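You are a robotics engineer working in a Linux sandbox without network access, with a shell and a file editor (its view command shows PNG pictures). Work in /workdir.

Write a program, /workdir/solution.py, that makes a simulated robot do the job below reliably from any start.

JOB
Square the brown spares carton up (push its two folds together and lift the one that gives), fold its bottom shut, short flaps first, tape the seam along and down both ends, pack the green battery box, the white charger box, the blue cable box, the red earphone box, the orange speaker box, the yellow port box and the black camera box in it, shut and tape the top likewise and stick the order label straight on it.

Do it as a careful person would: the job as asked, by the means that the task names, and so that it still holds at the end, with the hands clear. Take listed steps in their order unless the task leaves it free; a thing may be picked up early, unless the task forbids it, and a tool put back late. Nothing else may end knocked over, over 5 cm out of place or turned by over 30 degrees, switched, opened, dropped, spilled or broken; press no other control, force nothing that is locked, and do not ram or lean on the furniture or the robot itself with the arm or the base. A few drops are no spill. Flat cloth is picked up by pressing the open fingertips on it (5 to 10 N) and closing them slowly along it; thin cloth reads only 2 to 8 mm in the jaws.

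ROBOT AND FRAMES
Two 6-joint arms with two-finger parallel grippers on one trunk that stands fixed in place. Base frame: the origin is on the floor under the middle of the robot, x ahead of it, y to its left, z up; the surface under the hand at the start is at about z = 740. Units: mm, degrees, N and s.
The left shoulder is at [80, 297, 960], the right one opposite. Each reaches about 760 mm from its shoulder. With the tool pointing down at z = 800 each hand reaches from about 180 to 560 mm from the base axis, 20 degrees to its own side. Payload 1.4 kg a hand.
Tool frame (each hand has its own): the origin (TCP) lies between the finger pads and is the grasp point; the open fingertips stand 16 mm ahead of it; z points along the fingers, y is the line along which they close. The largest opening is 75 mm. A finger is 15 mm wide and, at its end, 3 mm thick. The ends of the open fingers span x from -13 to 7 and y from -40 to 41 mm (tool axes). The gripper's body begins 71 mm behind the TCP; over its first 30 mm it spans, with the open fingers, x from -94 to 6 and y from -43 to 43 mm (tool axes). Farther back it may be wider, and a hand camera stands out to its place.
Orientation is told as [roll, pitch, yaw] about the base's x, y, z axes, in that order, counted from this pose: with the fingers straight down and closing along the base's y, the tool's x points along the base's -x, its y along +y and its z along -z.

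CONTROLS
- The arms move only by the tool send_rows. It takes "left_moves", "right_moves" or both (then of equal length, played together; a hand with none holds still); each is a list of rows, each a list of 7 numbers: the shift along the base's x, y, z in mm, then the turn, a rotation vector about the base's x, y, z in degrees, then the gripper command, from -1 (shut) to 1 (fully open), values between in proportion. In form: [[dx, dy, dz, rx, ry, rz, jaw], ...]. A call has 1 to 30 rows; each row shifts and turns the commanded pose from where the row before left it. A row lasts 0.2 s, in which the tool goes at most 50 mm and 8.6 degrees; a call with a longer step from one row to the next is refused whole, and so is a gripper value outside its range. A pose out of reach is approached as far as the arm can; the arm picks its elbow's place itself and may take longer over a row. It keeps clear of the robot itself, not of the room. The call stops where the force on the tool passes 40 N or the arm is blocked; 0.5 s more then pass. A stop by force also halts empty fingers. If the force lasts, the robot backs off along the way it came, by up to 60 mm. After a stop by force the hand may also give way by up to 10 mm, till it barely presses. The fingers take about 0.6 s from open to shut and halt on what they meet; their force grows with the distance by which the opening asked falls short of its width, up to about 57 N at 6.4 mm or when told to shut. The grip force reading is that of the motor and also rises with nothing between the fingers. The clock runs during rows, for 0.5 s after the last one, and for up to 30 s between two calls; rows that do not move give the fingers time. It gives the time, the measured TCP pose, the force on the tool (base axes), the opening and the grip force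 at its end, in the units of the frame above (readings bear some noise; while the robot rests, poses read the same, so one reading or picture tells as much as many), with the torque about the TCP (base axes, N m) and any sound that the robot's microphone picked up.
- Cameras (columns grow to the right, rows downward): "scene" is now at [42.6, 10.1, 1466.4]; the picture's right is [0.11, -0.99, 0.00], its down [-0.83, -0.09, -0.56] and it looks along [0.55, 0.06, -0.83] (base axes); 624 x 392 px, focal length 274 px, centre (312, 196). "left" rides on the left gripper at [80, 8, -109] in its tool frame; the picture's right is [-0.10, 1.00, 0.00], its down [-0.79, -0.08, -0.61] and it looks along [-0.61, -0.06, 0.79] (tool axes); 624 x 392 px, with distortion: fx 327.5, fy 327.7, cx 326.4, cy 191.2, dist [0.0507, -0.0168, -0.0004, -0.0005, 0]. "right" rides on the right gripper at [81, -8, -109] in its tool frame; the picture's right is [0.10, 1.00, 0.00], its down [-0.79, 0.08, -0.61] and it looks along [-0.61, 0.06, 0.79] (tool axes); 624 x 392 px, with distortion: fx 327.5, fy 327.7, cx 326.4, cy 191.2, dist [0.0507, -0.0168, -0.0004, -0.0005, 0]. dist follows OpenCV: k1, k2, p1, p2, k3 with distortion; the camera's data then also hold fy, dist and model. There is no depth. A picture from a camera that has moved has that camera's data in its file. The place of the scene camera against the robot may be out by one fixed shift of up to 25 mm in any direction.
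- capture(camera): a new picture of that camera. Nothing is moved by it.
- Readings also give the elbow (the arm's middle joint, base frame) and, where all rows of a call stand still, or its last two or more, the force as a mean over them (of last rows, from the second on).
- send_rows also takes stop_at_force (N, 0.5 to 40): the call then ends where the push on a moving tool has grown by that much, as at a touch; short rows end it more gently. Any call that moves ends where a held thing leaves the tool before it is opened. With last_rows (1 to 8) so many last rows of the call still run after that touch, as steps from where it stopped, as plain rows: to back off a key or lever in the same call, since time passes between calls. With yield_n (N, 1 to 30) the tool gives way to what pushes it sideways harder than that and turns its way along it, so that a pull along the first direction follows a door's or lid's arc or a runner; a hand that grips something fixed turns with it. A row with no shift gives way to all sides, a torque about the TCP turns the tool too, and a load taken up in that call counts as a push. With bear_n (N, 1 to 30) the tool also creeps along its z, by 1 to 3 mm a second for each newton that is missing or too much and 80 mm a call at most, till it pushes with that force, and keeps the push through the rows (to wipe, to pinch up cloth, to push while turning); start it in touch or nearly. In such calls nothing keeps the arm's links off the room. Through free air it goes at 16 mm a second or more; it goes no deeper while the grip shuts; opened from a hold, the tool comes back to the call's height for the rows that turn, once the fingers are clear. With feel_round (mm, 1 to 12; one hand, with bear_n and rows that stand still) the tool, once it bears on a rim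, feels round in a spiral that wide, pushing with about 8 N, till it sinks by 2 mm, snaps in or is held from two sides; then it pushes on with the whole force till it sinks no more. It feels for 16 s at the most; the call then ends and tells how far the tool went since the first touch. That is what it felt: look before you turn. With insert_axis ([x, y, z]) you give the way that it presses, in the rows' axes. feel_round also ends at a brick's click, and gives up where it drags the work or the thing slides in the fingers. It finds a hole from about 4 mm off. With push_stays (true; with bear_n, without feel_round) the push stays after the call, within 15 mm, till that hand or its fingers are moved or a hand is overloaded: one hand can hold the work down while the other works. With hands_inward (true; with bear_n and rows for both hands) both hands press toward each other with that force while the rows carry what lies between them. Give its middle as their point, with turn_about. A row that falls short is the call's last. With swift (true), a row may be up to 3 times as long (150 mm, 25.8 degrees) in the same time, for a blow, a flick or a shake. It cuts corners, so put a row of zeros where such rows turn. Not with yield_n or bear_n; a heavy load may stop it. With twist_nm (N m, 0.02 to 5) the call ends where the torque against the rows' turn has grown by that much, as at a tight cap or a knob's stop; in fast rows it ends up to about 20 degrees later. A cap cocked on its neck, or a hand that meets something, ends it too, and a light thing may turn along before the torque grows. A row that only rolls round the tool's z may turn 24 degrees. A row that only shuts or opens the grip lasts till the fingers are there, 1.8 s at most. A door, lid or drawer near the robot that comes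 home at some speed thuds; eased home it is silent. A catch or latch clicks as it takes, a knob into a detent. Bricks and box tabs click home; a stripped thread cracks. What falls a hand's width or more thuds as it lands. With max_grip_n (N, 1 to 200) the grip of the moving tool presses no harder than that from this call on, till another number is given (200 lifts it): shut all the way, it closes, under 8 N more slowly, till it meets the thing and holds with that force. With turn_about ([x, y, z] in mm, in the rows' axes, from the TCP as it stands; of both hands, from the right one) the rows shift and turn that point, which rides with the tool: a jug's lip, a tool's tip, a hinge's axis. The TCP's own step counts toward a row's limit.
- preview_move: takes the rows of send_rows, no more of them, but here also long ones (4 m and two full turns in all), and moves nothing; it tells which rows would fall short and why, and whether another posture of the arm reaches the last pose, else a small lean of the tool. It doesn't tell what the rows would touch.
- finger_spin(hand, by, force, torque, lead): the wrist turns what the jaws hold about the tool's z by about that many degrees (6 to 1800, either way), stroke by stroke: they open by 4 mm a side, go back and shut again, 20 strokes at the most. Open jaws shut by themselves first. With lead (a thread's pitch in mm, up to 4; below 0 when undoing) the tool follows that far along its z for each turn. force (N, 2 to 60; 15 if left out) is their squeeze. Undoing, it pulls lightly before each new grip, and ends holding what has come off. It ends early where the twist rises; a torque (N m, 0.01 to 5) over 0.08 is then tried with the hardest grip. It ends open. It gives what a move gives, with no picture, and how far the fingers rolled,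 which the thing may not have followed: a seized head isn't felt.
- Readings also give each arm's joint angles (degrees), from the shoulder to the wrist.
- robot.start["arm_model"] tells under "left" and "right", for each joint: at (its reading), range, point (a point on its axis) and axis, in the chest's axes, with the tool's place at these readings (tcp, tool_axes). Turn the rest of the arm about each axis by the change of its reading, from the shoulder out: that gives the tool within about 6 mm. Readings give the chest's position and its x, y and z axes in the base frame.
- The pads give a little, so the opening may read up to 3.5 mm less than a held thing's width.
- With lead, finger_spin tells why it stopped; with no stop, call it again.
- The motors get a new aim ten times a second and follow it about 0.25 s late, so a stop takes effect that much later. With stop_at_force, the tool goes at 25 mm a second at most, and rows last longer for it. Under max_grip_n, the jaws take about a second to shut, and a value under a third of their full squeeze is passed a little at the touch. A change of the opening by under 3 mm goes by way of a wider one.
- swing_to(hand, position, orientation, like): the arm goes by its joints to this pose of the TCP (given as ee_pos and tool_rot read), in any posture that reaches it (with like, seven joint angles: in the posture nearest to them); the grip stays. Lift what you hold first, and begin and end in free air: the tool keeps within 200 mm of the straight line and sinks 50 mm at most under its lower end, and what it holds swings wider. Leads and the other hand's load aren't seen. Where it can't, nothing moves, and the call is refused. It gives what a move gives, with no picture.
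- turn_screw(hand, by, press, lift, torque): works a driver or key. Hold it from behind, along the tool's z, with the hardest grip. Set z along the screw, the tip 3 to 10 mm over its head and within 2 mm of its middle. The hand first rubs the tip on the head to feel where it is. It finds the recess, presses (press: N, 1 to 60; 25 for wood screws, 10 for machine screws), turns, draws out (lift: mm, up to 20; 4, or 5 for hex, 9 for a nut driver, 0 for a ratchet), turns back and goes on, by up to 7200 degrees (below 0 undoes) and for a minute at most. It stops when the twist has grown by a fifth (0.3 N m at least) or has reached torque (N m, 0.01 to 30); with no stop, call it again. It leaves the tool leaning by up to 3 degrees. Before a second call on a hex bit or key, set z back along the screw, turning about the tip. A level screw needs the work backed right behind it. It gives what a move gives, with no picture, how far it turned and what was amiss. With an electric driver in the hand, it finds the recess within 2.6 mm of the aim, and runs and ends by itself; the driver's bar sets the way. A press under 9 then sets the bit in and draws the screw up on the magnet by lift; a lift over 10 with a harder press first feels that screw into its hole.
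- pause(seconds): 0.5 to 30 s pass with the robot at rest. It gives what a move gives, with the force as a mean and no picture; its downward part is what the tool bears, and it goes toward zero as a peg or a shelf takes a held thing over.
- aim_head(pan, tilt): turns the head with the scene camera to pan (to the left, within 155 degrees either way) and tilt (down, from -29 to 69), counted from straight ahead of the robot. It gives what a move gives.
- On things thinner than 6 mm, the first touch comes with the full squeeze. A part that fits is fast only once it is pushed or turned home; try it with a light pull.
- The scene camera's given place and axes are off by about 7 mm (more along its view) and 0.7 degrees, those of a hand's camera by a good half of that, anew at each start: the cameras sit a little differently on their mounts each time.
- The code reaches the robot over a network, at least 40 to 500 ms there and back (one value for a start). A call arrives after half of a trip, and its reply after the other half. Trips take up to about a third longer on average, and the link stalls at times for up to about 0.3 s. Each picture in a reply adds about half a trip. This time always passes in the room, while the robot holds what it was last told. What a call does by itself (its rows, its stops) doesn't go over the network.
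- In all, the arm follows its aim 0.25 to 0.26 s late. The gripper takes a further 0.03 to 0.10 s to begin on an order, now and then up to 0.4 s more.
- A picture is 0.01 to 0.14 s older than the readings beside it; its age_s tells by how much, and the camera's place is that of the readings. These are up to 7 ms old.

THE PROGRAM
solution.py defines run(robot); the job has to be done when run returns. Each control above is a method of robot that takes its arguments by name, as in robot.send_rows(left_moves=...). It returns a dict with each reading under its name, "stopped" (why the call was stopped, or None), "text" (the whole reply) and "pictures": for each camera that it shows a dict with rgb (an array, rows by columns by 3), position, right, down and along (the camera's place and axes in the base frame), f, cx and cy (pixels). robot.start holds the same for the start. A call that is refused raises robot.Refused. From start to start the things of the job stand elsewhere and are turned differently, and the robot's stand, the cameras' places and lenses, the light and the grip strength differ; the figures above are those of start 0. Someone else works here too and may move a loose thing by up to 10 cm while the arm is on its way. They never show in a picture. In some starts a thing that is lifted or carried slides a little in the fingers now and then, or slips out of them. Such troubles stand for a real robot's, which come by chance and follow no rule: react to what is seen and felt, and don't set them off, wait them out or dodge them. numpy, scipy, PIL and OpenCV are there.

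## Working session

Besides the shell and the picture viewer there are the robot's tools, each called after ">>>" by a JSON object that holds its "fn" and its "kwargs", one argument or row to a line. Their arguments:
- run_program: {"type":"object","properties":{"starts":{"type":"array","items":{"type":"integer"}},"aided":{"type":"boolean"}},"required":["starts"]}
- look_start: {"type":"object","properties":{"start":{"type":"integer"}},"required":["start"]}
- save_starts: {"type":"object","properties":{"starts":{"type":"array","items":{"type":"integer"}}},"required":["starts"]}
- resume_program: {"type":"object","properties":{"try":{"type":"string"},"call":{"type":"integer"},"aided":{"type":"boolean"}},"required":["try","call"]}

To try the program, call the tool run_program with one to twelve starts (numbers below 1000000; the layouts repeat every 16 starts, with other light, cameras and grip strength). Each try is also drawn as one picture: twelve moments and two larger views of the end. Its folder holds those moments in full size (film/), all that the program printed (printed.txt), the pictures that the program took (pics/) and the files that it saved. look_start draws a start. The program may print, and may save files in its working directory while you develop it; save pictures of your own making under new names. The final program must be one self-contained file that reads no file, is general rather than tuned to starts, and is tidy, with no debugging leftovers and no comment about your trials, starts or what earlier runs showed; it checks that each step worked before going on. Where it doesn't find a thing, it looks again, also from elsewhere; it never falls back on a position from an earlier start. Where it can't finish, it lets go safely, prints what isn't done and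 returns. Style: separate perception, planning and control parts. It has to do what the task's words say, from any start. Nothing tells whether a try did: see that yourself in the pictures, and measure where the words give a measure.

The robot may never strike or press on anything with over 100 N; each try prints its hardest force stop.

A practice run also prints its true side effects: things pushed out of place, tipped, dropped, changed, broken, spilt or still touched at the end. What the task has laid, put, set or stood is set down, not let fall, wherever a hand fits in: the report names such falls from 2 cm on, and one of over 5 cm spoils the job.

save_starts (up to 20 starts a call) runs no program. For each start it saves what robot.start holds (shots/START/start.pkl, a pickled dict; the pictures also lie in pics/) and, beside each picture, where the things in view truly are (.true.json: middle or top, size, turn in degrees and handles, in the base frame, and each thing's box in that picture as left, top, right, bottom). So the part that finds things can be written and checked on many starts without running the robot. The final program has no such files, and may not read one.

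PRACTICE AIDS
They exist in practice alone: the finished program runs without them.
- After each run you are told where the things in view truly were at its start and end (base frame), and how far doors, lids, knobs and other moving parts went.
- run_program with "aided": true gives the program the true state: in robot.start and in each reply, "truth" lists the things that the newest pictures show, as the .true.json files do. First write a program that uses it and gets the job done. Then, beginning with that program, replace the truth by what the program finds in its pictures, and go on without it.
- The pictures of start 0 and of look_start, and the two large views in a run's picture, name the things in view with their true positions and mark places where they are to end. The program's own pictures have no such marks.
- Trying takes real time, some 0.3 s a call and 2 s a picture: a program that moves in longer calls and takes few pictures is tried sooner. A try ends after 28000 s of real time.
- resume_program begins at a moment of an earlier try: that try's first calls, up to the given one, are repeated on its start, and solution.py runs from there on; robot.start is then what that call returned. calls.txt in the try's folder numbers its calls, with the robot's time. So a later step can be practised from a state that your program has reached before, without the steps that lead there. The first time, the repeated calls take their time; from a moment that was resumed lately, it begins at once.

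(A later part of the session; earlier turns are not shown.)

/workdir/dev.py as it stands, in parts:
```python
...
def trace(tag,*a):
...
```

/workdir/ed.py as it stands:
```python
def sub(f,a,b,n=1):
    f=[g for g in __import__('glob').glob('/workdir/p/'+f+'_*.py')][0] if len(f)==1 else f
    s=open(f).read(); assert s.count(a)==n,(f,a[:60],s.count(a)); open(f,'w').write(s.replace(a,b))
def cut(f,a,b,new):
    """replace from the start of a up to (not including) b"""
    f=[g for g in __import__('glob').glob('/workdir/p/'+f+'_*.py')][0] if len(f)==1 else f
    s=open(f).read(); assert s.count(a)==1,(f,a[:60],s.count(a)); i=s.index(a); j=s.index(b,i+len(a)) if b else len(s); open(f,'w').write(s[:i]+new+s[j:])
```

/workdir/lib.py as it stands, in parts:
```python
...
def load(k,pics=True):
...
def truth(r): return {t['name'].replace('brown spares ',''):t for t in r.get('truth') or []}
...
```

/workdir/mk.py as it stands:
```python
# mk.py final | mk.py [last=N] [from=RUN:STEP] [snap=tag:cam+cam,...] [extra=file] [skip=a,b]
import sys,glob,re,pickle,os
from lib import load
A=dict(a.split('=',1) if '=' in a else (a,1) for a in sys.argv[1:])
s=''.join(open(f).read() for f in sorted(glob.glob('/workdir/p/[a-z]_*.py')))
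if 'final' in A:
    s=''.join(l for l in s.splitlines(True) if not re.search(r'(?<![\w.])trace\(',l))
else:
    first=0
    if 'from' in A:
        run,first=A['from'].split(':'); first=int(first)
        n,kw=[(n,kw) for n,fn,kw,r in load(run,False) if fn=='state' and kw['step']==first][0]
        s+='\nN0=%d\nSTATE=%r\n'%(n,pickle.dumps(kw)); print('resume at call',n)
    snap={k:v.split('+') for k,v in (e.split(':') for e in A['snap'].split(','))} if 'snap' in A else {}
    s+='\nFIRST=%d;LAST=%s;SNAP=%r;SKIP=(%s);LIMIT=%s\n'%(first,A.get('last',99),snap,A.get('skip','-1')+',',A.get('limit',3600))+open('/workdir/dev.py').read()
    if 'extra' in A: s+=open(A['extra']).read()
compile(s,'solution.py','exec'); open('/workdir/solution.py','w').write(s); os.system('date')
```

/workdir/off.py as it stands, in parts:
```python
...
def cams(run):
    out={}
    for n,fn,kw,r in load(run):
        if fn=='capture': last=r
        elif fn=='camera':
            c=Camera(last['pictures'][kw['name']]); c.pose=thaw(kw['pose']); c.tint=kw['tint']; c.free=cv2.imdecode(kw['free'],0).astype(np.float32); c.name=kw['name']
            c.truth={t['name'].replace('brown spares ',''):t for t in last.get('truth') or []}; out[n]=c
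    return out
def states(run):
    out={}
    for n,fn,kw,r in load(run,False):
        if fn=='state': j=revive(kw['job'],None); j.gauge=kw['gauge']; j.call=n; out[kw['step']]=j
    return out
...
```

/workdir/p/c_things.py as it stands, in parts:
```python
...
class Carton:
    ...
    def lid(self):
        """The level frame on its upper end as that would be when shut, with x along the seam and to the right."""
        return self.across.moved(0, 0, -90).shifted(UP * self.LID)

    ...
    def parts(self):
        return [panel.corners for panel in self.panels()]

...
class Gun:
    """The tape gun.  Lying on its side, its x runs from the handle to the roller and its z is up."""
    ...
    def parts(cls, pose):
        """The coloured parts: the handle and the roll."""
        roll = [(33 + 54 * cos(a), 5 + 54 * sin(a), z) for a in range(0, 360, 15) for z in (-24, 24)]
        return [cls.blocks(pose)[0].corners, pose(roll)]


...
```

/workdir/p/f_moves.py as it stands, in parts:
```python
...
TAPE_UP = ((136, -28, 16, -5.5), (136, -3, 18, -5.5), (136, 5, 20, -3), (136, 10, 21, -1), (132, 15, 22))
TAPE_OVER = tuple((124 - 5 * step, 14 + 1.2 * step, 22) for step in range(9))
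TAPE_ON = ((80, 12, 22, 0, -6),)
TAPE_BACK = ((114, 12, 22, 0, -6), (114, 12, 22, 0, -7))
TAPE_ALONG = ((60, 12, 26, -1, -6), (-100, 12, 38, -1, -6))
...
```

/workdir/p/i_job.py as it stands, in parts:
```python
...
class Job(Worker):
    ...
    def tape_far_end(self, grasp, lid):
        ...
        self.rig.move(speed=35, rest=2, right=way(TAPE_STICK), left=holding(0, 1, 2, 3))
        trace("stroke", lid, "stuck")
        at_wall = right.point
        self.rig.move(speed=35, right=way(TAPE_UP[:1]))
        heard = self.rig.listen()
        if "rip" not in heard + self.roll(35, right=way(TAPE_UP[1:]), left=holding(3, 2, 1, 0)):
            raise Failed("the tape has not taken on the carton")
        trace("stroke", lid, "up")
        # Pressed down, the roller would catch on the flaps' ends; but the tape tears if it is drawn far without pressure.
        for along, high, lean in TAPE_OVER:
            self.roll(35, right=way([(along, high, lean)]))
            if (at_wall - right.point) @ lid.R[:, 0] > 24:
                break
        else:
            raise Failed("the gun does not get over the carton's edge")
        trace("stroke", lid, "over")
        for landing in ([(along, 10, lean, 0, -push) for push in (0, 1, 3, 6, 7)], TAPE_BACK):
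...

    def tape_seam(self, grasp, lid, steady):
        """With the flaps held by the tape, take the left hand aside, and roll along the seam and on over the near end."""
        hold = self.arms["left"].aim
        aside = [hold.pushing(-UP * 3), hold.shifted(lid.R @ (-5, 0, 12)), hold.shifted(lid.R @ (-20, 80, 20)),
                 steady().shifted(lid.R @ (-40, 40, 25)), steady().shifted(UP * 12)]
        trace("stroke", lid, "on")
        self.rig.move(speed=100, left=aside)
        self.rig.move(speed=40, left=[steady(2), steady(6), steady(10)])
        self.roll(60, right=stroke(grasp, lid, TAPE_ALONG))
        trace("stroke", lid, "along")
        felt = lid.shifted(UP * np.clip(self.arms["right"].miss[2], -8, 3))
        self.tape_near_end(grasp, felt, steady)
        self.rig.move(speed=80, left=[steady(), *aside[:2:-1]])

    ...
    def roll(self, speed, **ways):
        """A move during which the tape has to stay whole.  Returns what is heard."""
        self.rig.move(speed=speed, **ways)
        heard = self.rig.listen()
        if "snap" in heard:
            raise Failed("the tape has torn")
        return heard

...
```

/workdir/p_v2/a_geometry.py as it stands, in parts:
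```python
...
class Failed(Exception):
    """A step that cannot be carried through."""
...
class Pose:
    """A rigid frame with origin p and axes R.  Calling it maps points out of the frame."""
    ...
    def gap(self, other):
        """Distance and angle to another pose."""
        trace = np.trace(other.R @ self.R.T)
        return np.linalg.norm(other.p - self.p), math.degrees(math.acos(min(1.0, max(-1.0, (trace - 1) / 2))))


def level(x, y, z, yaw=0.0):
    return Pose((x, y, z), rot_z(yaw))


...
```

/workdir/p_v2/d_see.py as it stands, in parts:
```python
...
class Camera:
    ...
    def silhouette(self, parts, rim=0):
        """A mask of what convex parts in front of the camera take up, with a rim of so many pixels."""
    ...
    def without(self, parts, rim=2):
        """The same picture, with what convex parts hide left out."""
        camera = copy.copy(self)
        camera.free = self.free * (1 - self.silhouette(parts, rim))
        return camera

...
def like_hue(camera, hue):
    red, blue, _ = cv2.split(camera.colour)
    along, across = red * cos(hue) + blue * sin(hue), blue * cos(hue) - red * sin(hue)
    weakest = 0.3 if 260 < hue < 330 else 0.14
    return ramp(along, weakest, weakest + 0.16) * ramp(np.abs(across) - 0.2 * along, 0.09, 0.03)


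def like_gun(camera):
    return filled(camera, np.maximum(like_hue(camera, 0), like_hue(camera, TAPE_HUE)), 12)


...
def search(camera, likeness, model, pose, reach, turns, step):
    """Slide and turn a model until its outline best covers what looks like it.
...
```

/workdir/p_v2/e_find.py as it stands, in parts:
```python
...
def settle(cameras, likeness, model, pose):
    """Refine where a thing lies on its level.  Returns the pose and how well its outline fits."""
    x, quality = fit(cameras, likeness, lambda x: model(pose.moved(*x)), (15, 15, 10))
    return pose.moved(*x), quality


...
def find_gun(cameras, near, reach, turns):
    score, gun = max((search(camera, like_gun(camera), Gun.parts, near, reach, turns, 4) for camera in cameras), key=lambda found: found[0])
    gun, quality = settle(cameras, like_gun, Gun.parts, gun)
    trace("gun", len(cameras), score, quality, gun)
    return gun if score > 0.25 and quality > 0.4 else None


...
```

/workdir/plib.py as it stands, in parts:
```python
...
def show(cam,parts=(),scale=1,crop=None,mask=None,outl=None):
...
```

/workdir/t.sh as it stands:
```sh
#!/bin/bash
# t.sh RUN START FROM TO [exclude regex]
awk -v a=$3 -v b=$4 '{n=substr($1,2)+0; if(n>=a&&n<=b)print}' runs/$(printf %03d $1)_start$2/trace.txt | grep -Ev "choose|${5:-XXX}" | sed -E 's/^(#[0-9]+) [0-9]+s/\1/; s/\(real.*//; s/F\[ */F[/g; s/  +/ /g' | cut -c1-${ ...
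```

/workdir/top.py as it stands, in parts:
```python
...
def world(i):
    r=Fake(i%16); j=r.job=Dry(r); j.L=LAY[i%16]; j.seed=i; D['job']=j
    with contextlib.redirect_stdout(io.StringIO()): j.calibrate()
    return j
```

```bash
cd /workdir && cat > e1.py <<'E'
from ed import *
cut('i','''        # Pressed down, the roller would catch''','    def tape_seam','''        self.tape_over_edge(way, lambda: (at_wall - right.point) @ lid.R[:, 0])
        trace("stroke", lid, "over")
        for back in ((), TAPE_BACK):
            if "rip" in self.roll(35, right=way([*back, *TAPE_ON])) and np.linalg.norm(right.miss) < 40:
                return
            trace("stroke", lid, "dry")
        raise Failed("the tape has not taken on the flaps")

    def tape_over_edge(self, way, beyond_wall):
        """Bring the roller over the far edge in small steps, and press it down by degrees once it is on the flaps.

        Pressed down too soon, it rolls back off their ends; but the tape tears if it is drawn far without pressure.
        """
        along, push = 124.0, 0.0
        for _ in range(16):
            self.roll(35, right=way([(along, 11 if push else 14 + 0.24 * (124 - along), 22, 0, -push)]))
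            trace("edge", along, push, beyond_wall(), "right")
            if beyond_wall() < 24:
                along, push = max(along - 5, 75), push if beyond_wall() > 17 else 0.0
            elif push < 6:
                along, push = along - 2, push + 2
            else:
                return
        raise Failed("the gun does not get over the carton's edge")

''')
sub('f','''TAPE_OVER = tuple((124 - 5 * step, 14 + 1.2 * step, 22) for step in range(9))
''','')
sub('f','TAPE_ON = ((80, 12, 22, 0, -6),)','TAPE_ON = ((72, 12, 22, 0, -6),)')
sub('f','TAPE_BACK = ((114, 12, 22, 0, -6), (114, 12, 22, 0, -7))','TAPE_BACK = ((105, 12, 22, 0, -6), (105, 12, 22, 0, -7))')
E
PYTHONPATH=. python3 e1.py; python3 mk.py from=70_71:7 last=7 limit=900
```

```text
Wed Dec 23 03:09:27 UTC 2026
resume at call 121
```

>>> {"fn": "resume_program", "kwargs": {
  "try": "070_start71",
  "call": 121,
  "aided": true
}}

```text
start 71: the program ran to its end; ended at 439 s after 74 calls; force stops 0; side effects: none; picture: runs/071_start71/film.png
truly, at the start (base frame, mm): brown spares carton middle [523.0, -87.0, 742.0], turned -100.0 degrees; green battery box middle [547.0, 227.0, 749.0], turned 51.0 degrees; brown spares carton inside top [479.0, -79.0, 828.0], turned -100.0 degrees; white charger box middle [379.0, 130.0, 757.0], turned 167.0 degrees; blue cable box middle [722.0, -102.0, 752.0], turned 53.0 degrees; red earphone box middle [421.0, 231.0, 754.0], turned -140.0 degrees; orange speaker box middle [678.0, 191.0, 753.0], turned 149.0 degrees; yellow port box middle [480.0, -414.0, 750.0], turned -116.0 degrees; black camera box middle [743.0, 35.0, 751.0], turned 151.0 degrees; brown spares carton back bottom flap middle [400.0, -237.0, 752.0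], turned to 0.0 degrees (shut 90.0, open 0.0); brown spares carton back wall middle [492.0, -254.0, 752.0], turned to 178.0 degrees (shut 90.0, open 0.0); brown spares carton front bottom flap middle [431.0, -70.0, 742.0], turned to 0.0 degrees (shut 90.0, open 0.0); brown spares carton left bottom flap middle [441.0, -36.0, 749.0], turned to 0.0 degrees (shut 90.0, open 0.0); brown spares carton back top flap middle [585.0, -271.0, 752.0], turned to 0.0 degrees (shut 90.0, open 0.0); brown spares carton left wall middle [529.0, -52.0, 749.0], turned to 2.0 degrees (shut 90.0, open 0.0); brown spares carton front top flap middle [615.0, -103.0, 742.0], turned to 0.0 degrees (shut 90.0, open 0.0)
truly, at the end (base frame, mm): brown spares carton middle [440.0, -94.0, 876.0], turned -31.0 degrees; green battery box middle [547.0, 227.0, 749.0], turned 51.0 degrees; brown spares carton inside top [484.0, -19.0, 921.0], turned -31.0 degrees; white charger box middle [473.0, 290.0, 757.0], turned 53.0 degrees; blue cable box middle [722.0, -102.0, 752.0], turned 53.0 degrees; red earphone box middle [421.0, 231.0, 754.0], turned -140.0 degrees; orange speaker box middle [678.0, 191.0, 753.0], turned 149.0 degrees; yellow port box middle [374.0, -591.0, 750.0], turned -97.0 degrees; black camera box middle [743.0, 35.0, 751.0], turned 151.0 degrees; order label middle [779.0, -458.0, 815.0], turned -147.0 degrees; brown spares carton right wall middle [591.0, -83.0, 876.0], turned to 88.4 degrees (shut 90.0, open 0.0); brown spares carton right bottom flap middle [554.0, -60.0, 923.0], turned to 90.5 degrees (shut 90.0, open 0.0); brown spares carton front bottom flap middle [462.0, -57.0, 927.0], turned to 90.3 degrees (shut 90.0, open 0.0); red tape gun middle [452.0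, -383.0, 769.0], turned 79.0 degrees; brown spares carton right top flap middle [591.0, -83.0, 787.0], turned to -0.0 degrees (shut 90.0, open 0.0); brown spares carton front top flap middle [440.0, -93.0, 783.0], turned to 1.8 degrees (shut 90.0, open 0.0)
truly, parts that move: brown spares carton back bottom flap turns from 90 (shut) to 0 (open) degrees: 0 at the start, 0 to 90.3 on the way, 90.3 at the end; brown spares carton back wall turns from 90 (shut) to 0 (open) degrees: 178 at the start, 45 to 178 on the way, 91.7 at the end; brown spares carton front bottom flap turns from 90 (shut) to 0 (open) degrees: 0 at the start, -0.4 to 90.3 on the way, 90.3 at the end; brown spares carton left bottom flap turns from 90 (shut) to 0 (open) degrees: 0 at the start, 0 to 143.9 on the way, 90 at the end; brown spares carton back top flap turns from 90 (shut) to 0 (open) degrees: 0 at the start, 0 to 0 on the way, 0 at the end; brown spares carton left wall turns from 90 (shut) to 0 (open) degrees: 2 at the start, 2 to 135 on the way, 88.4 at the end; brown spares carton front top flap turns from 90 (shut) to 0 (open) degrees: 0 at the start, 0 to 2.6 on the way, 1.8 at the end; brown spares carton left top flap turns from 90 (shut) to 0 (open) degrees: 0 at the start, 0 to 0 on the way, -0 at the end
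#195 438s end real 125 cpu 1
```

```bash
cd /workdir && W=130 ./t.sh 71 71 158 200; echo; W=200 ./t.sh 70 67 10 36; sed -n '/def gun_parking/,/def label_moves/p' p/g_plan.py; sed -n '/def stroke_ease/,/def gun_parking/p' p/g_plan.py
```

```text
#159 stroke near r[139,-6,-66] F[0.4 0.2 1.2] l[-46,22,5] F[0.5 -0.1 -12.8]
#160 stroke stuck r[134,-3,-62] F[-5.2 -0.5 1.3] l[-47,21,5] F[3.9 0. -13.2]
#161 !! heard: rip
#162 !! heard: rip
#162 stroke up r[126,-5,2] F[0.1 0. 1.3] l[-46,22,6] F[0.8 -0. -13.2]
#163 edge 124 0.00 13 R(miss[-4,-1,-8] F[0.1 0. 0.9] w21.8)
#164 edge 119 0.00 16 R(miss[-2,-1,-8] F[-0.4 -0.2 1.1] w21.8)
#165 edge 114 0.00 18 R(miss[1,-2,-6] F[-0.3 0. 0.8] w21.8)
#166 edge 109 0.00 24 R(miss[1,-1,-4] F[-0.1 0. 0.6] w21.8)
#167 edge 104 0.00 32 R(miss[-2,0,-6] F[0. -0.1 0.5] w21.8)
#168 edge 102 2 29 R(miss[3,0,4] F[0.4 0.3 -2.8] w21.8)
#169 !! heard: rip
#169 edge 100 4 27 R(miss[8,0,5] F[-0.1 0.1 -4.4] w21.8)
#170 edge 98 6 26 R(miss[11,0,5] F[-0.5 -0.1 -6. ] w21.8)
#170 stroke over r[108,6,16] F[-0.4 -0.4 -6. ] l[-46,21,6] F[1.1 0.1 -13.5]
#171 !! heard: rip
#171 stroke on r[84,1,16] F[-0.7 -0.2 -5.8] l[-46,21,6] F[1.2 0. -13.5]
#174 !! heard: rip, rip, rip
#174 stroke along r[-106,1,12] F[-0.4 0.3 -6.1] l[16,59,7] F[-1.3 0.7 -10. ]
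#175 !! heard: rip
#175 stroke out r[-148,-3,-17] F[0.7 0.9 0.1] l[16,58,7] F[-1.2 0.7 -14.2]
#176 !! heard: rip, rip
#176 stroke down r[-142,3,-54] F[5.6 0.3 -0.8] l[17,58,7] F[-4.5 0.8 -14.3]
#177 !! heard: snap
#184 lowered R(miss[1,-5,3] F[0.3 1.4 -1.9] w21.8)
#185 put (0 0 0) R(miss[1,-2,3] F[0. 0.8 -1.6] w21.8)
#193 carton 3 0.87 0.60 [484,-25,876] h-31 Z[0,0,-1] a87 f[90,90,90,90] TRUE e[-1,-1,-1] r[0,0,0] a88 bb90 fb90 lb90 rb90
#195 taped (1.00 1.00 1.00)
#195 end real 125 cpu 1

#29 calibration (6 6) 0.96 gauge[4,-2,0] table[580,-189,740] [-0.7 0. 0.3 -2.3 -1. 1. ][-5,-1,0] [-0.5 -0.2 -0. -1.9 0.7 -0.6][-2,4,2]
#29 == 1 find the things 
#32 gun 1 0.58 1.17 [511,-471,769]/128(e58,-11,0/123)
#33 label 0.87 1.00 [682,-486,815]/-53(e-4,-1,0/0)
#34 boxes (0.83 gre667,98(e-1,-5,0/-2))
#34 boxes (0.87 blu428,248(e2,-4,0/0))
#34 boxes (0.84 red505,230(e1,-4,0/2))
#34 boxes (0.68 ora563,117(e0,-4,0/1))
#34 boxes (0.67 yel309,-421(e-1,1,0/1))
#34 boxes (0.79 whi429,128(e2,-3,0/0))
#34 boxes (0.82 bla321,224(e3,-3,0/-2))
#34 work [420,-20,740] -27 23
#34 parking None 0.00
#34 failed there is no room to lay the gun ready
    def gun_parking(self, work):
        """Where the gun can lie, turned so that it can be taken for taping, and out of the way of all else."""
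        home = self.world.gun
        ease = self.judge(ignored=["gun", "carton", *Box.SIZES], extra=[Block(work, (250, 180, 540))])
        zones = Solids(self.work_zones(work) + [Label.feeder(self.world.feeder), World.leaflet(self.world.board)])
        boxes = Solids(self.world.boxes.values())
        at_label = np.vstack([carried(holding_label(30, self.world.feeder, *state).pose, hand_balls(26)) for state in LABEL_APPROACH])

        def limits(place):
            """The room for the gun and for the two grasps on it, the quickest to work out first."""
            balls = np.vstack([block.balls for block in Gun.blocks(place)])
            bonus = 4 * (boxes.clearance(balls) > 20)
            yield bonus + min(zones.clearance(balls), Solids(Gun.blocks(place)).clearance(at_label), self.world.on_table(balls[:, :3]), 18) - 5
            yield bonus + ease("right", reaching_gun(place, gun_grasp(20, 180)))
            yield bonus + self.carry_grasp([home, place], ease)[1] + 4

        places = [level(x, home.p[1] + dy, home.p[2], yaw) for x in range(330, 531, 10) for dy in range(-60, 101, 10) for yaw in (80, 92, 68, 56)]
        best, rating = None, 0.0
        for place in sorted(places, key=lambda place: abs(place.p[0] - 450) + abs(place.p[1] + 390) / 2):
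            if all(limit > rating for limit in limits(place)):
                best, rating = place, min(limits(place))
        trace("parking", best, rating)
        if best is None:
            raise Failed("there is no room to lay the gun ready")
        return best

    def label_moves(self, lid):
    def stroke_ease(lid, grasp, ease):
        return ease("right", stroke(grasp, lid, TAPE_CORNERS), gun_load(grasp))

    def steady(self, lid, grasp, ease=None):
        """How the left hand steadies a lid, out of the way of the gun and the right arm; and its rating."""
        ease = ease or self.judge(ignored=["carton"])
        swept = np.vstack([self.arms["right"].outline(aim, gun_load(grasp)) for aim in stroke(grasp, lid, TAPE_CORNERS)])
        moves = (partial(steadying, lean, pitch, lid) for lean in (38, 50) for pitch in (-20, -32, -44))
        return best_of(moves, lambda move: min(ease("left", [move()]), between(self.arms["left"].outline(move()), swept) - 27))

    def tape_grasp(self, lid, place):
        """The grasp on the gun that suits a stroke over a lid and the place where it lies, and its rating."""
        ease = self.judge(ignored=["carton", "gun"])
        return best_of((gun_grasp(pitch, 180) for pitch in (20, 14)),
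                       lambda grasp: min(self.stroke_ease(lid, grasp, ease), ease("right", reaching_gun(place, grasp))), 0.0)

    def carry_grasp(self, places, ease=None):
        """The grasp that takes the gun from one lying place to another, and its rating."""
        ease = ease or self.judge(ignored=["gun"])
        return best_of((gun_grasp(pitch, 0) for pitch in (30, 20, 10, 0)),
                       lambda grasp: ease("right", [aim for place in places for aim in reaching_gun(place, grasp)]))

    def gun_parking(self, work):
```

```bash
cd /workdir && sed -n '/^def find_gun/,/^def find_label/p' p/e_find.py; sed -n '/^def like_gun/,/^def like_[a-z]*(/p;' p/d_see.py | head -30; grep -n "^def \|^class " p/d_see.py | tr '\n' ';' | cut -c1-1500; echo; grep -h " gun " runs/070_start67/trace.txt; python3 v.py 70_67 1 2 32
```

```text
def find_gun(cameras, near, reach, turns):
    score, gun = max((search(camera, like_gun(camera), Gun.parts, near, reach, turns, 4) for camera in cameras), key=lambda found: found[0])
    gun, quality = settle(cameras, like_gun, Gun.parts, gun)
    trace("gun", len(cameras), score, quality, gun)
    return gun if score > 0.25 and quality > 0.4 else None


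def find_label(camera, near, reach, turns):
def like_gun(camera):
    return filled(camera, np.maximum(like_hue(camera, 0), like_hue(camera, TAPE_HUE)), 12)


def like_orange(camera):
5:class Camera:;65:def sample(image, pixels):;70:def ramp(values, zero, one):;74:def grid(x, y, z, count=30):;85:def filled(camera, image, width):;91:def like_card(camera):;96:def like_table(camera):;101:def like_paper(camera, gaps=30):;107:def like_label(camera):;112:def like_hue(camera, hue):;119:def like_gun(camera):;123:def like_orange(camera):;129:def like_black(camera):;137:def like_box(camera, box):;146:def search(camera, likeness, model, pose, reach, turns, step):;172:class Outline:;228:class Creases(Outline):;248:def refine(misses, x, spread, scale):;258:def fit(cameras, likeness, model, spread, reaches=(8, 4, 3, 2)):;

#32 77s gun 1 0.58 1.17 [511,-471,769]/128(e58,-11,0/123)
#34 77s failed there is no room to lay the gun ready
#43 90s gun 1 0.58 1.28 [508,-474,769]/121(e55,-14,0/117)
#45 90s gun 1 0.58 1.23 [509,-473,769]/123(e56,-13,0/118)
#47 90s failed there is no room to lay the gun ready
#56 106s gun 1 0.59 1.10 [508,-473,769]/123(e55,-13,0/118)
#58 106s gun 1 0.59 1.10 [508,-473,769]/123(e55,-13,0/118)
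#60 106s failed there is no room to lay the gun ready
#69 121s gun 1 0.59 1.22 [509,-473,769]/123(e56,-13,0/119)
#71 121s gun 1 0.59 1.27 [509,-473,769]/123(e56,-13,0/119)
#73 121s failed there is no room to lay the gun ready
#78 136s == 6 turn the bottom's seam to the gun (real 105 cpu 7)
#78 136s == 18 turn the top's seam to the gun (real 105 cpu 7)
#78 136s == 21 put the tape gun back (real 105 cpu 7)
1
```

View /workdir/pics/o.png

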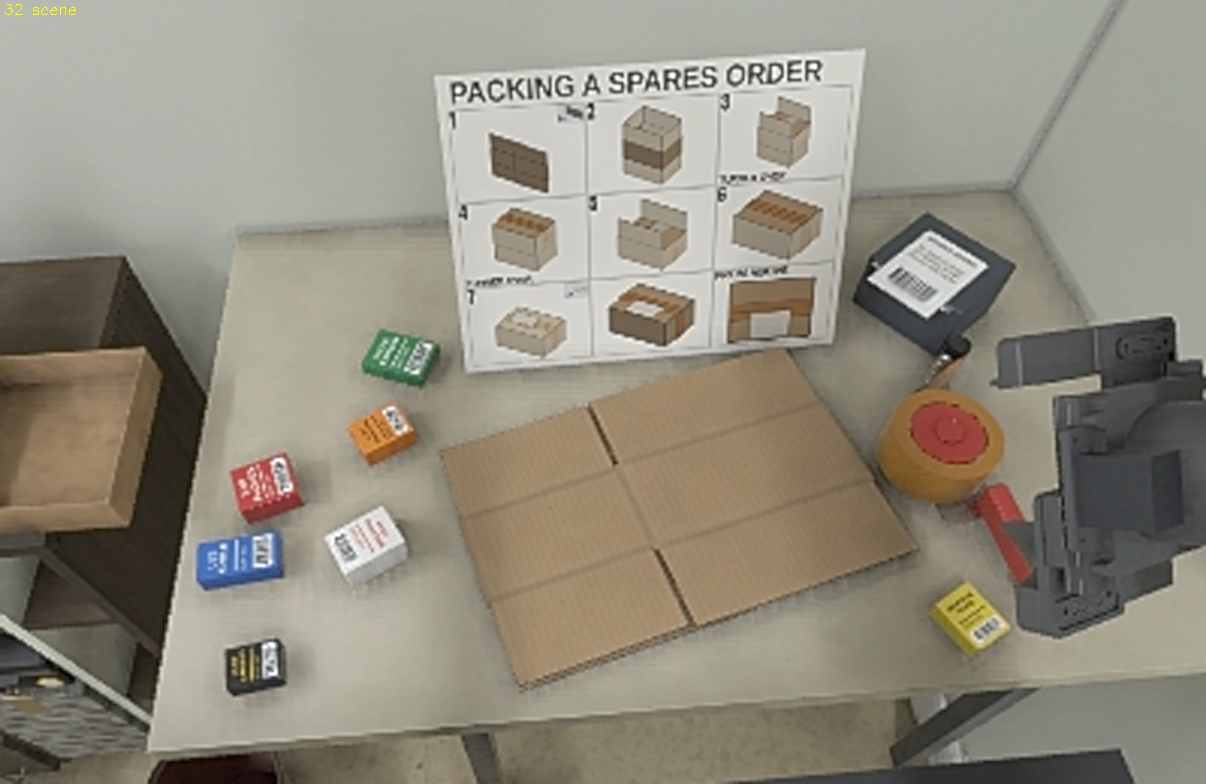

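```bash
cd /workdir && sed -n '5,64p;146,170p' p/d_see.py
```

```text
class Camera:
    """A picture with its lens and its place (x right, y down, z along the view)."""

    def __init__(self, picture):
        self.rgb = picture["rgb"].astype(np.float32)
        self.K = np.array([[picture["f"], 0, picture["cx"] - 0.5], [0, picture.get("fy", picture["f"]), picture["cy"] - 0.5], [0, 0, 1]])
        self.dist = np.array(picture.get("dist", np.zeros(5)), float)
        self.pose = Pose(picture["position"], axes_along(picture["along"], picture["right"]))
        self.tint = np.zeros(3)
        self.free = np.ones(self.rgb.shape[:2], np.float32)

    @cached_property
    def raw_colour(self):
        r, g, b = np.log(cv2.GaussianBlur(self.rgb, (0, 0), 0.7) + 3).transpose(2, 0, 1)
        return np.dstack([r - g, b - g, (r + g + b) / 3])

    @property
    def colour(self):
        """Redness, blueness and brightness of each pixel, as logarithms, counted from the table's."""
        return self.raw_colour - self.tint.astype(np.float32)

    def ideal(self, points, pose=None):
        """Points as a pinhole of focal length one would show them."""
        local = (pose or self.pose).inv()(points)
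        return local[..., :2] / np.maximum(local[..., 2:], 1.0)

    def project(self, points, pose=None):
        xy = self.ideal(points, pose)
        r2 = np.minimum((xy ** 2).sum(-1, keepdims=True), 2.5)
        slant = self.dist[[3, 2]]
        xy = xy * (1 + self.dist[0] * r2 + self.dist[1] * r2 ** 2 + 2 * (xy @ slant)[..., None]) + r2 * slant
        return xy * self.K[[0, 1], [0, 1]] + self.K[:2, 2]

    def cast(self, points, height):
        """Where the lines of sight through points meet a level plane."""
        rays = points - self.pose.p
        return self.pose.p + rays * (height - self.pose.p[2]) / np.minimum(rays[..., 2:], -1.0)

    def silhouette(self, parts, rim=0):
        """A mask of what convex parts in front of the camera take up, with a rim of so many pixels."""
        mask = np.zeros_like(self.free)
        for part in parts:
            if self.pose.inv()(part)[:, 2].min() > 20:
                hull = cv2.convexHull(np.clip(self.project(part), -3000, 3000).round().astype(np.int32))
                cv2.fillConvexPoly(mask, hull, 1)
                cv2.polylines(mask, [hull], True, 1, 2 * rim + 1)
        return mask

    def without(self, parts, rim=2):
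        """The same picture, with what convex parts hide left out."""
        camera = copy.copy(self)
        camera.free = self.free * (1 - self.silhouette(parts, rim))
        return camera

    def colours_at(self, points):
        """The unbalanced colours of those of a grid of points that are in view."""
        pixels = self.project(points)
        return sample(self.raw_colour, pixels)[sample(self.free, pixels) > 0.9]


def search(camera, likeness, model, pose, reach, turns, step):
    """Slide and turn a model until its outline best covers what looks like it.

    model(pose) gives convex parts.  Returns the score (1 at best) and the pose.
    """
    height = pose.p[2]
    outlines = [[camera.cast(part, height)[:, :2] - pose.p[:2] for part in model(pose.moved(0, 0, turn))] for turn in turns]
    rim = 4
    half = int(max(np.abs(part).max() for parts in outlines for part in parts) / step) + rim + 1
    slide = int(reach / step)
    line = np.arange(-half - slide, half + slide + 1) * step
    pixels = camera.project(pose.p + np.dstack([*np.meshgrid(line, line), np.zeros((len(line),) * 2)]))
    evidence = sample((2 * likeness - 1) * camera.free, pixels)
    best = (-np.inf, pose)
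    for turn, parts in zip(turns, outlines):
        inside = np.zeros((2 * half + 1,) * 2, np.uint8)
        for part in parts:
            cv2.fillConvexPoly(inside, cv2.convexHull(np.int32((part / step + half) * 16)), 1, shift=4)
        around = cv2.dilate(inside, cv2.getStructuringElement(cv2.MORPH_ELLIPSE, (2 * rim + 1,) * 2)) - inside
        template = 0.7 * inside / inside.sum() - 0.3 * around / around.sum()
        _, score, _, at = cv2.minMaxLoc(cv2.matchTemplate(evidence, template.astype(np.float32), cv2.TM_CCORR))
        if score > best[0]:
            best = (score, pose.moved((at[0] - slide) * step, (at[1] - slide) * step, turn))
    return best
```

```bash
cd /workdir && cat > e1.py <<'E'
from ed import *
cut('e','def find_gun(','def find_label','''def find_gun(cameras, near, reach, turns):
    """The lying gun, or None.  Only its handle tells which way it lies, so a fair share of that has to show."""
    maps, reds = [like_gun(camera) for camera in cameras], [like_hue(camera, 0) * camera.free for camera in cameras]

    def handle_shown(gun):
        masks = [camera.silhouette(Gun.parts(gun)[:1]) for camera in cameras]
        return max((mask * red).sum() / max(mask.sum(), 100) for mask, red in zip(masks, reds))
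    score, gun = max((search(camera, seen, Gun.parts, near, reach, [turn], 4) for camera, seen in zip(cameras, maps) for turn in turns),
                     key=lambda found: found[0] + 0.2 * handle_shown(found[1]))
    gun, quality = settle(cameras, like_gun, Gun.parts, gun)
    trace("gun", len(cameras), score, quality, handle_shown(gun), gun)
    return gun if score > 0.25 and quality > 0.4 and handle_shown(gun) > 0.2 else None


''')
E
PYTHONPATH=. python3 e1.py; cat > w36.py <<'E'
from off import *
import time,re,glob,plib
def tr(tag,*a): plib.LASTT=a
plib.trace=tr
for run in ['70_%d'%i for i in range(60,72)]:
    C=cams(run); S=states(run); o=''
    L=[l for l in open('runs/0%s_start%s/trace.txt'%tuple(run.split('_'))) if re.search(r's gun \d',l)]
    for l in L[:6]:
        n=int(l.split()[0][1:]); k=int(l.split()[3]); job=[j for j in S.values() if j.call<=n][-1]
        cs=[C[n-i].without(job.world.carton.parts()) for i in range(k)][::-1]; T={a:b for c in cs for a,b in c.truth.items()}
        if 'red tape gun' not in T: continue
        t=T['red tape gun']; P=level(*np.array(t['centre'])+job.gauge,t['yaw']); t0=time.time()
        g=find_gun(cs,job.world.table@Pose((-100,-250,29)),260,range(-40,131,8)) if k==1 else find_gun(cs,P,20,(-4,0,4))
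        a=plib.LASTT; o+=' %d:%.2f(%d/%d)%s'%(k,a[3],*a[4].gap(P),'' if g else 'X')
    print(run,o,round(time.time()-t0,1))
E
OMP_NUM_THREADS=1 timeout 550 python3 w36.py
```

```text
70_60  1:0.90(3/1) 2:0.89(4/0) 1:0.92(4/1) 2:0.86(4/1) 1:0.89(3/1) 2:0.89(5/1) 0.1
70_61  1:0.88(3/0) 2:0.92(2/0) 1:0.57(6/0) 2:0.90(5/1) 2:0.91(6/1) 2:0.92(6/2) 0.1
70_62  1:0.86(6/1) 1:0.94(6/1) 2:0.86(5/0) 1:0.64(6/1) 2:0.89(8/1) 2:0.89(8/1) 0.1
70_63  1:0.87(7/1) 1:0.88(7/1) 2:0.84(6/1) 2:0.89(7/1) 1:0.56(5/1) 0.1
70_64  1:0.91(8/1) 2:0.79(5/1) 1:0.58(8/2) 2:0.89(7/2) 1:0.66(8/1) 2:0.89(6/2) 0.1
70_65  1:0.84(3/1) 2:0.89(3/1) 1:0.62(5/0) 2:0.90(6/0) 1:0.74(6/1) 2:0.90(7/1) 0.1
70_66  1:0.91(8/1) 1:0.91(8/1) 2:0.82(5/1) 1:0.81(7/1) 2:0.87(5/2) 1:0.81(7/1) 0.1
70_67  1:0.03(59/123)X 1:0.02(56/116)X 1:0.02(56/116)X 1:0.07(4/0)X 1:0.07(4/0)X 1:0.03(57/119)X 0.1
70_68  1:0.93(5/0) 2:0.92(3/0) 1:0.39(6/1) 2:0.89(5/1) 1:0.34(7/2) 1:0.38(7/2) 0.1
70_69  1:0.70(6/1) 2:0.84(5/1) 1:0.43(7/1) 2:0.89(8/1) 1:0.42(6/2) 2:0.90(8/1) 0.1
70_70  1:0.92(6/1) 2:0.78(6/2) 1:0.84(4/1) 2:0.88(5/0) 2:0.88(5/0) 2:0.82(4/2) 0.1
70_71  2:0.89(4/0) 1:0.55(4/3) 2:0.90(5/1) 1:0.53(4/2) 2:0.90(6/1) 0.1
```

```bash
cd /workdir && for s in 62 63; do grep -A16 "== 3" runs/070_start$s/trace.txt | grep -v "check\|choose" | sed -E 's/F\[ */F[/g; s/  +/ /g' | cut -c1-150 | head -12; done; W=150 ./t.sh 70 64 188 205; W=150 ./t.sh 70 65 410 420; W=150 ./t.sh 70 66 46 57;  W=150 ./t.sh 70 68 250 262
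```

```text
#79 148s == 3 square the carton up (real 118 cpu 4)
#82 156s pressed L(miss[-4,1,2] F[0.4 -0.2 -8.3] w6.4)
#83 158s slid L(miss[-3,-2,2] F[-0.4 3.8 -10.2] w6.1)
#88 165s carton 3 0.91 0.75 [386,-33,747] h-89 Z[1,0,0] a2 f[0,0,0,0] TRUE e[2,-1,0] r[0,0,0] a2 
#88 165s squaring (-10) (-20 18) [0,0,0] 12
#93 175s squeezed 4 L(miss[-5,9,1] F[0.6 -8.7 -5.1] w0.0) R(miss[-1,11,1] F[-0.9 3.4 3. ] w48.1)
#94 180s squeezed 4 L(miss[2,-23,7] F[-1.4 1. 1.8] w0.0) R(miss[-9,27,3] F[-0.1 -0.4 0. ] w47.9)
#94 180s failed the fingers have slipped off the carton's folds
#102 193s carton 3 0.91 0.81 [383,-63,747] h-88 Z[1,0,0] a2 f[0,0,0,0] TRUE e[1,2,0] r[0,0,0] a2 
#103 193s gun 1 0.83 0.91 [400,-357,769]/6(e1,6,0/1)
#106 203s pressed L(miss[-4,1,1] F[0.4 0.1 -7.9] w7.4)
#107 205s slid L(miss[-4,-3,2] F[0. 4. -9.7] w6.7)
#49 103s == 3 square the carton up (real 81 cpu 3)
#52 111s pressed L(miss[-4,-1,0] F[0.3 0.3 -8.2] w5.6)
#53 113s slid L(miss[2,-5,1] F[-1.5 3.9 -10.3] w4.7)
#58 120s carton 3 0.91 0.69 [452,-18,747] h-75 Z[1,0,0] a2 f[0,0,0,0] TRUE e[-2,-1,0] r[0,0,0] a2 
#58 120s squaring (-10) (-20 18) [0,0,0] 13
#63 131s squeezed 4 L(miss[-8,7,-1] F[2.8 -7.7 -3.9] w0.0) R(miss[-7,8,-3] F[-2. 3.9 3.8] w48.4)
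#66 135s squeezed 7 L(miss[-8,7,-1] F[2.7 -8. -4.7] w0.0) R(miss[-6,8,-4] F[-2.1 3.8 3.9] w48.4)
#69 140s squeezed 8 L(miss[-7,7,0] F[2.7 -8. -4.8] w0.0) R(miss[-6,8,-4] F[-1.8 4. 3.4] w48.3)
#70 145s squeezed 8 L(miss[12,-22,11] F[-0.6 -0.4 -1. ] w0.0) R(miss[-20,29,-5] F[-0.1 -0.4 1. ] w47.6)
#70 145s failed the fingers have slipped off the carton's folds
#78 159s carton 3 0.91 0.75 [462,-53,747] h-76 Z[1,0,0] a2 f[0,0,0,0] TRUE e[-3,2,0] r[0,0,0] a2 
#79 159s gun 1 0.81 0.93 [452,-353,769]/6(e4,6,0/1)
#190 carton 3 0.85 0.71 [427,-26,876] h-29 Z[0,0,-1] a89 f[90,90,90,90] TRUE e[-2,-1,-1] r[0,0,0] a88 bb90 fb90 lb90 rb90
#192 taped (1.00 1.00 1.00)
#192 == 8 stand the carton upright 
#194 check 0.64 0.64 [427,-20,876] h-29 Z[0,0,-1] a89 f[90,90,90,90] TRUE e[-2,5,-1] r[0,0,0] a88 bb90 fb90 lb90
#195 pinched L(miss[-3,-1,-2] F[7.5 -3.8 -0.8] w0.0) R(miss[1,2,-6] F[-6.2 2.3 2. ] w0.1)
#196 !! stopped in row 6 (left hand): the arm was blocked (hand on something outside); the commanded pose is now the measured one
#196 failed stopped in row 6 (left hand): the arm was blocked (hand on something outside); the commanded pose is now the measured one
#410 lowered L(miss[0,1,2] F[-0.2 0.1 0.2] w43.0)
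#411 put (0 0 0) L(miss[-2,1,9] F[0.4 -0.1 -2.6] w43.0)
#414 stowed [-4,-28,-54] ora371,-14(?)
#414 == 17 fold the short flaps of the top 
#416 check 0.65 0.65 [400,-24,792] h-95 Z[0,0,1] a87 f[2,-1,1,1] TRUE e[0,-4,0] r[0,0,-5] a87 lb90 rb90
#417 !! stopped in row 21 (left hand): the force on the tool passed its limit at 44 N (the readings are from after the stop); the commanded pose is no
#417 failed stopped in row 21 (left hand): the force on the tool passed its limit at 44 N (the readings are from after the stop); the commanded pose i
#46 put (0 0 0) R(miss[-2,-3,0] F[0.3 0.6 -0.1] w41.5)
#51 box (0.93 yel333,-436(e1,1,0/0))
#51 == 3 square the carton up 
#51 squaring (-25) (-20 24) [0,0,0] 27
#53 check 0.82 0.82 [438,20,747] h-98 Z[1,0,0] a2 f[0,0,0,0] TRUE e[0,0,0] r[0,0,1] a2 
#56 !! stopped in row 7 (left hand): the force on the tool passed its limit at 40 N (the readings are from after the stop); the commanded pose is now 
#56 failed stopped in row 7 (left hand): the force on the tool passed its limit at 40 N (the readings are from after the stop); the commanded pose is 
#250 lowered L(miss[2,-4,4] F[0.1 0.2 -0.4] w38.8)
#251 put (0 0 0) L(miss[0,-5,8] F[0.4 -0.2 -1.7] w38.8)
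#254 stowed [73,-31,-86] blu351,-93(?)
#254 == 12 pack the yellow box 
#256 box (0.94 yel289,-537(e0,0,0/0))
#257 over R(miss[-20,12,3] F[7.6 -6.9 -19.4] w63.6)
#258 !! stopped in row 6 (right hand): the force on the tool passed its limit at 45 N (the readings are from after the stop) (hand on the robot's body
#258 failed stopped in row 6 (right hand): the force on the tool passed its limit at 45 N (the readings are from after the stop) (hand on the robot's 
```

```bash
cd /workdir && sed -n '112,118p' p/d_see.py; python3 near.py 70_68 right 255 257 258 | cut -c1-250; python3 - <<'E'
from lib import load
for n,fn,kw,r in load('70_68',False):
    if n in(255,257,258) and fn=='send_rows': print(n,r['right_ee_pos'],r['right_tool_rot'],r['right_joint angles'],r['right_elbow'],r['right_wrist_force'])
E
sed -n '/^GUARD/,/^class Kinematics/p' p/b_robot.py | head -50; sed -n '/def balls/,/def parts/p' p/b_robot.py | head -40; sed -n '/def margin/,/def /p' p/b_robot.py; sed -n '/^class World/,/def obstacles/p' p/c_things.py
```

```text
def like_hue(camera, hue):
    red, blue, _ = cv2.split(camera.colour)
    along, across = red * cos(hue) + blue * sin(hue), blue * cos(hue) - red * sin(hue)
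    weakest = 0.3 if 260 < hue < 330 else 0.14
    return ramp(along, weakest, weakest + 0.16) * ramp(np.abs(across) - 0.2 * along, 0.09, 0.03)


255 q [-45,4,143,4,91,-3] tip [272,-521,808] gauge [-3,3,0] ['4 [33,0,826] b62', '46 yellow b28', '53 [515,-831,1140] b66'] arms 522 L66 R90
255 [266.6, -513.1, 817.5] [-2.4, -28.4, -42.0] [-44.9, 3.9, 0.0, 143.4, 4.3, 91.0, -2.6] [85.9, -327.3, 1219.6] [-0.5, 0.7, 2.4]
257 [267.6, -520.2, 786.0] [-3.2, -24.4, -42.7] [-45.1, 13.5, 0.0, 140.6, 1.4, 92.2, -2.3] [117.9, -358.1, 1217.8] [-1.9, 4.0, 20.1]
258 [263.5, -516.5, 777.6] [-3.2, -20.6, -42.9] [-45.1, 16.3, 0.0, 138.3, 4.7, 92.4, -2.1] [128.2, -366.0, 1212.1] [1.7, -0.5, 4.4]
GUARD = np.array([(x, y, -80, 22) for x in (-88, 0) for y in (-43, 43)], float)  # kept clear of its body by the robot itself
LASH = vec(0.14, 0.02, 0.02, 0.05, 0.2, 0.1)


def finger_corners(jaw, side):
    inner = side * jaw / 2
    outer, root = inner + side * 3, inner + side * 25
    return np.array([(5, inner, 16), (5, outer, 16), (-11, inner, 16), (-11, outer, 16), (7, root, -50),
                     (-30, root, -50), (7, root, -70), (-50, root, -70), (-90, inner, -70), (7, inner, -70)], float)


@lru_cache(maxsize=None)
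def hand_balls(jaw):
    """Balls that outline a hand with its camera, in its tool frame.  The first FINGER_BALLS outline the fingers."""
    fingers = []
    body = [((-44, 0, -110, 29), (-44, 0, -166, 31), 3), ((20, 0, -95, 8), (80, 0, -118, 20), 4),
            ((-84, -18, -100, 13), (-84, 18, -100, 13), 3)]
    for side in (-1, 1):
        c = np.c_[finger_corners(jaw, side), np.zeros(10)]
        fingers += [(c[1], c[4], 8), (c[3], c[5], 8), (c[2], c[8], 12)]
        body += [((-91, side * 34, -80, 10), (1, side * 34, -80, 10), 7), (c[6], c[7], 5)]
    return np.vstack([np.linspace(*row) for row in fingers + body])


def slack(q, lead):
    """How far the links lag behind their motors, by play and by weight; lead tells which way each joint last moved."""
    pitch = q[1] + q[2] + q[3] - 180
    return LASH * lead + vec(0, 0, 0, 0.5 * sin(pitch), 0.2 * cos(pitch) * sin(q[4] - 90), 0)


class Errors:
    """How an arm and its camera truly lie against what the readings tell.

    The values are the joints' offsets (6), a shift of the whole arm (3) and the camera's slip on its mount (6).
    """

    SPREAD = vec(0.7, 0.4, 0.4, 2.5, 2.5, 2.5, 6, 6, 1, 4, 4, 5, 0.3, 0.3, 0.3)

    def __init__(self, values=np.zeros(15)):
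        self.offset, self.shift = values[:6], values[6:9]
        self.slip = Pose(values[9:12], from_rotvec(values[12:]))


class Kinematics:
    def balls(self, q, jaw):
        """Balls that outline the hand, the forearm and the wrist."""
        points, axes, tool = self.chain(q)
        elbow, wrist, knuckle = points[2:5]
        ends = np.array([(*elbow, 40), (*wrist, 40), (*wrist, 30), (*(knuckle + 60 * self.side * axes[4]), 30)])
        return np.vstack([carried(tool, hand_balls(round(jaw))), self.ALONG_LINKS @ ends])

    def parts(self, q, jaw):
    def balls(self, q, jaw):
        return np.vstack([self.kin.balls(q, jaw), carried(self.kin.forward(q), self.load.balls)])

    def outline(self, aim, load=Load()):
        """The balls of the arm and a load at an aim; for one out of reach, those of the hand alone."""
        q = self.kin.inverse(aim.pose)
        arm = carried(aim.pose, hand_balls(round(aim.jaw))) if q is None else self.kin.balls(q, aim.jaw)
        return np.vstack([arm, carried(aim.pose, load.balls)])


    def margin(self, q):
        """How many degrees the joints have left, or how many mm the arm's reach."""
        if q is None:
            return -90.0
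        return min((q - self.LOW).min(), (self.HIGH - q).min(), (self.UPPER + self.FORE) * (1 - cos((q[2] - self.FORE_BEND) / 2)) - 1)

    def balls(self, q, jaw):
class World:
    """What is known of the work place.  The table's frame is on its top, the board's under the middle of its foot.

    The boxes that are packed are placed in the frame of the carton's lid.  Those that are missed were not where they had been seen.
    """

    TABLE_SIZE = vec(650, 1000, 24)
    PLATE = span(Pose(), (-100, 166), (-400, 400), (775, 876))

    def __init__(self):
        self.table = self.board = self.gun = self.feeder = self.carton = None
        self.boxes, self.packed, self.missed = {}, {}, []

    @classmethod
    def top(cls, table):
        return Block(table.shifted(-UP * cls.TABLE_SIZE[2] / 2), cls.TABLE_SIZE)

    @classmethod
    def tiles(cls, table):
        """The room in which boxes may lie on the table, in small parts."""
        xs, ys = (np.linspace(-size / 2, size / 2, 7) for size in cls.TABLE_SIZE[:2])
        return [span(table, x, y, (0, 35)).corners for x in zip(xs, xs[1:]) for y in zip(ys, ys[1:])]

    def on_table(self, points):
        """How far points keep from the table's edge."""
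        return (self.TABLE_SIZE[:2] / 2 - np.abs(self.table.inv()(points)[..., :2])).min()

    @staticmethod
    def leaflet(board, high=300):
        return span(board @ Pose(R=rot_y(36)), (0, 4), (-210, 210), (0, high))

    def room(self):
        """All that stands fast, but for the table: the robot's plate, post and shoulders, the walls and the cupboard."""
        blocks = [self.PLATE, span(Pose(), (-100, -28), (-37, 37), (860, 1500))]
        blocks += [span(Pose(Kinematics(hand).base), (-50, 48), (-50, 50), (-85, 55)) for hand in HANDS]
        if self.table is not None:
            blocks += [span(self.table, (-900, 900), (-900, -497), (-700, 1500)), span(self.table, (-150, 900), (520, 1500), (-700, 70)),
                       span(self.table, (-150, 900), (720, 1500), (0, 220)), self.leaflet(self.board)]
        return blocks

    def obstacles(self, *but):
```

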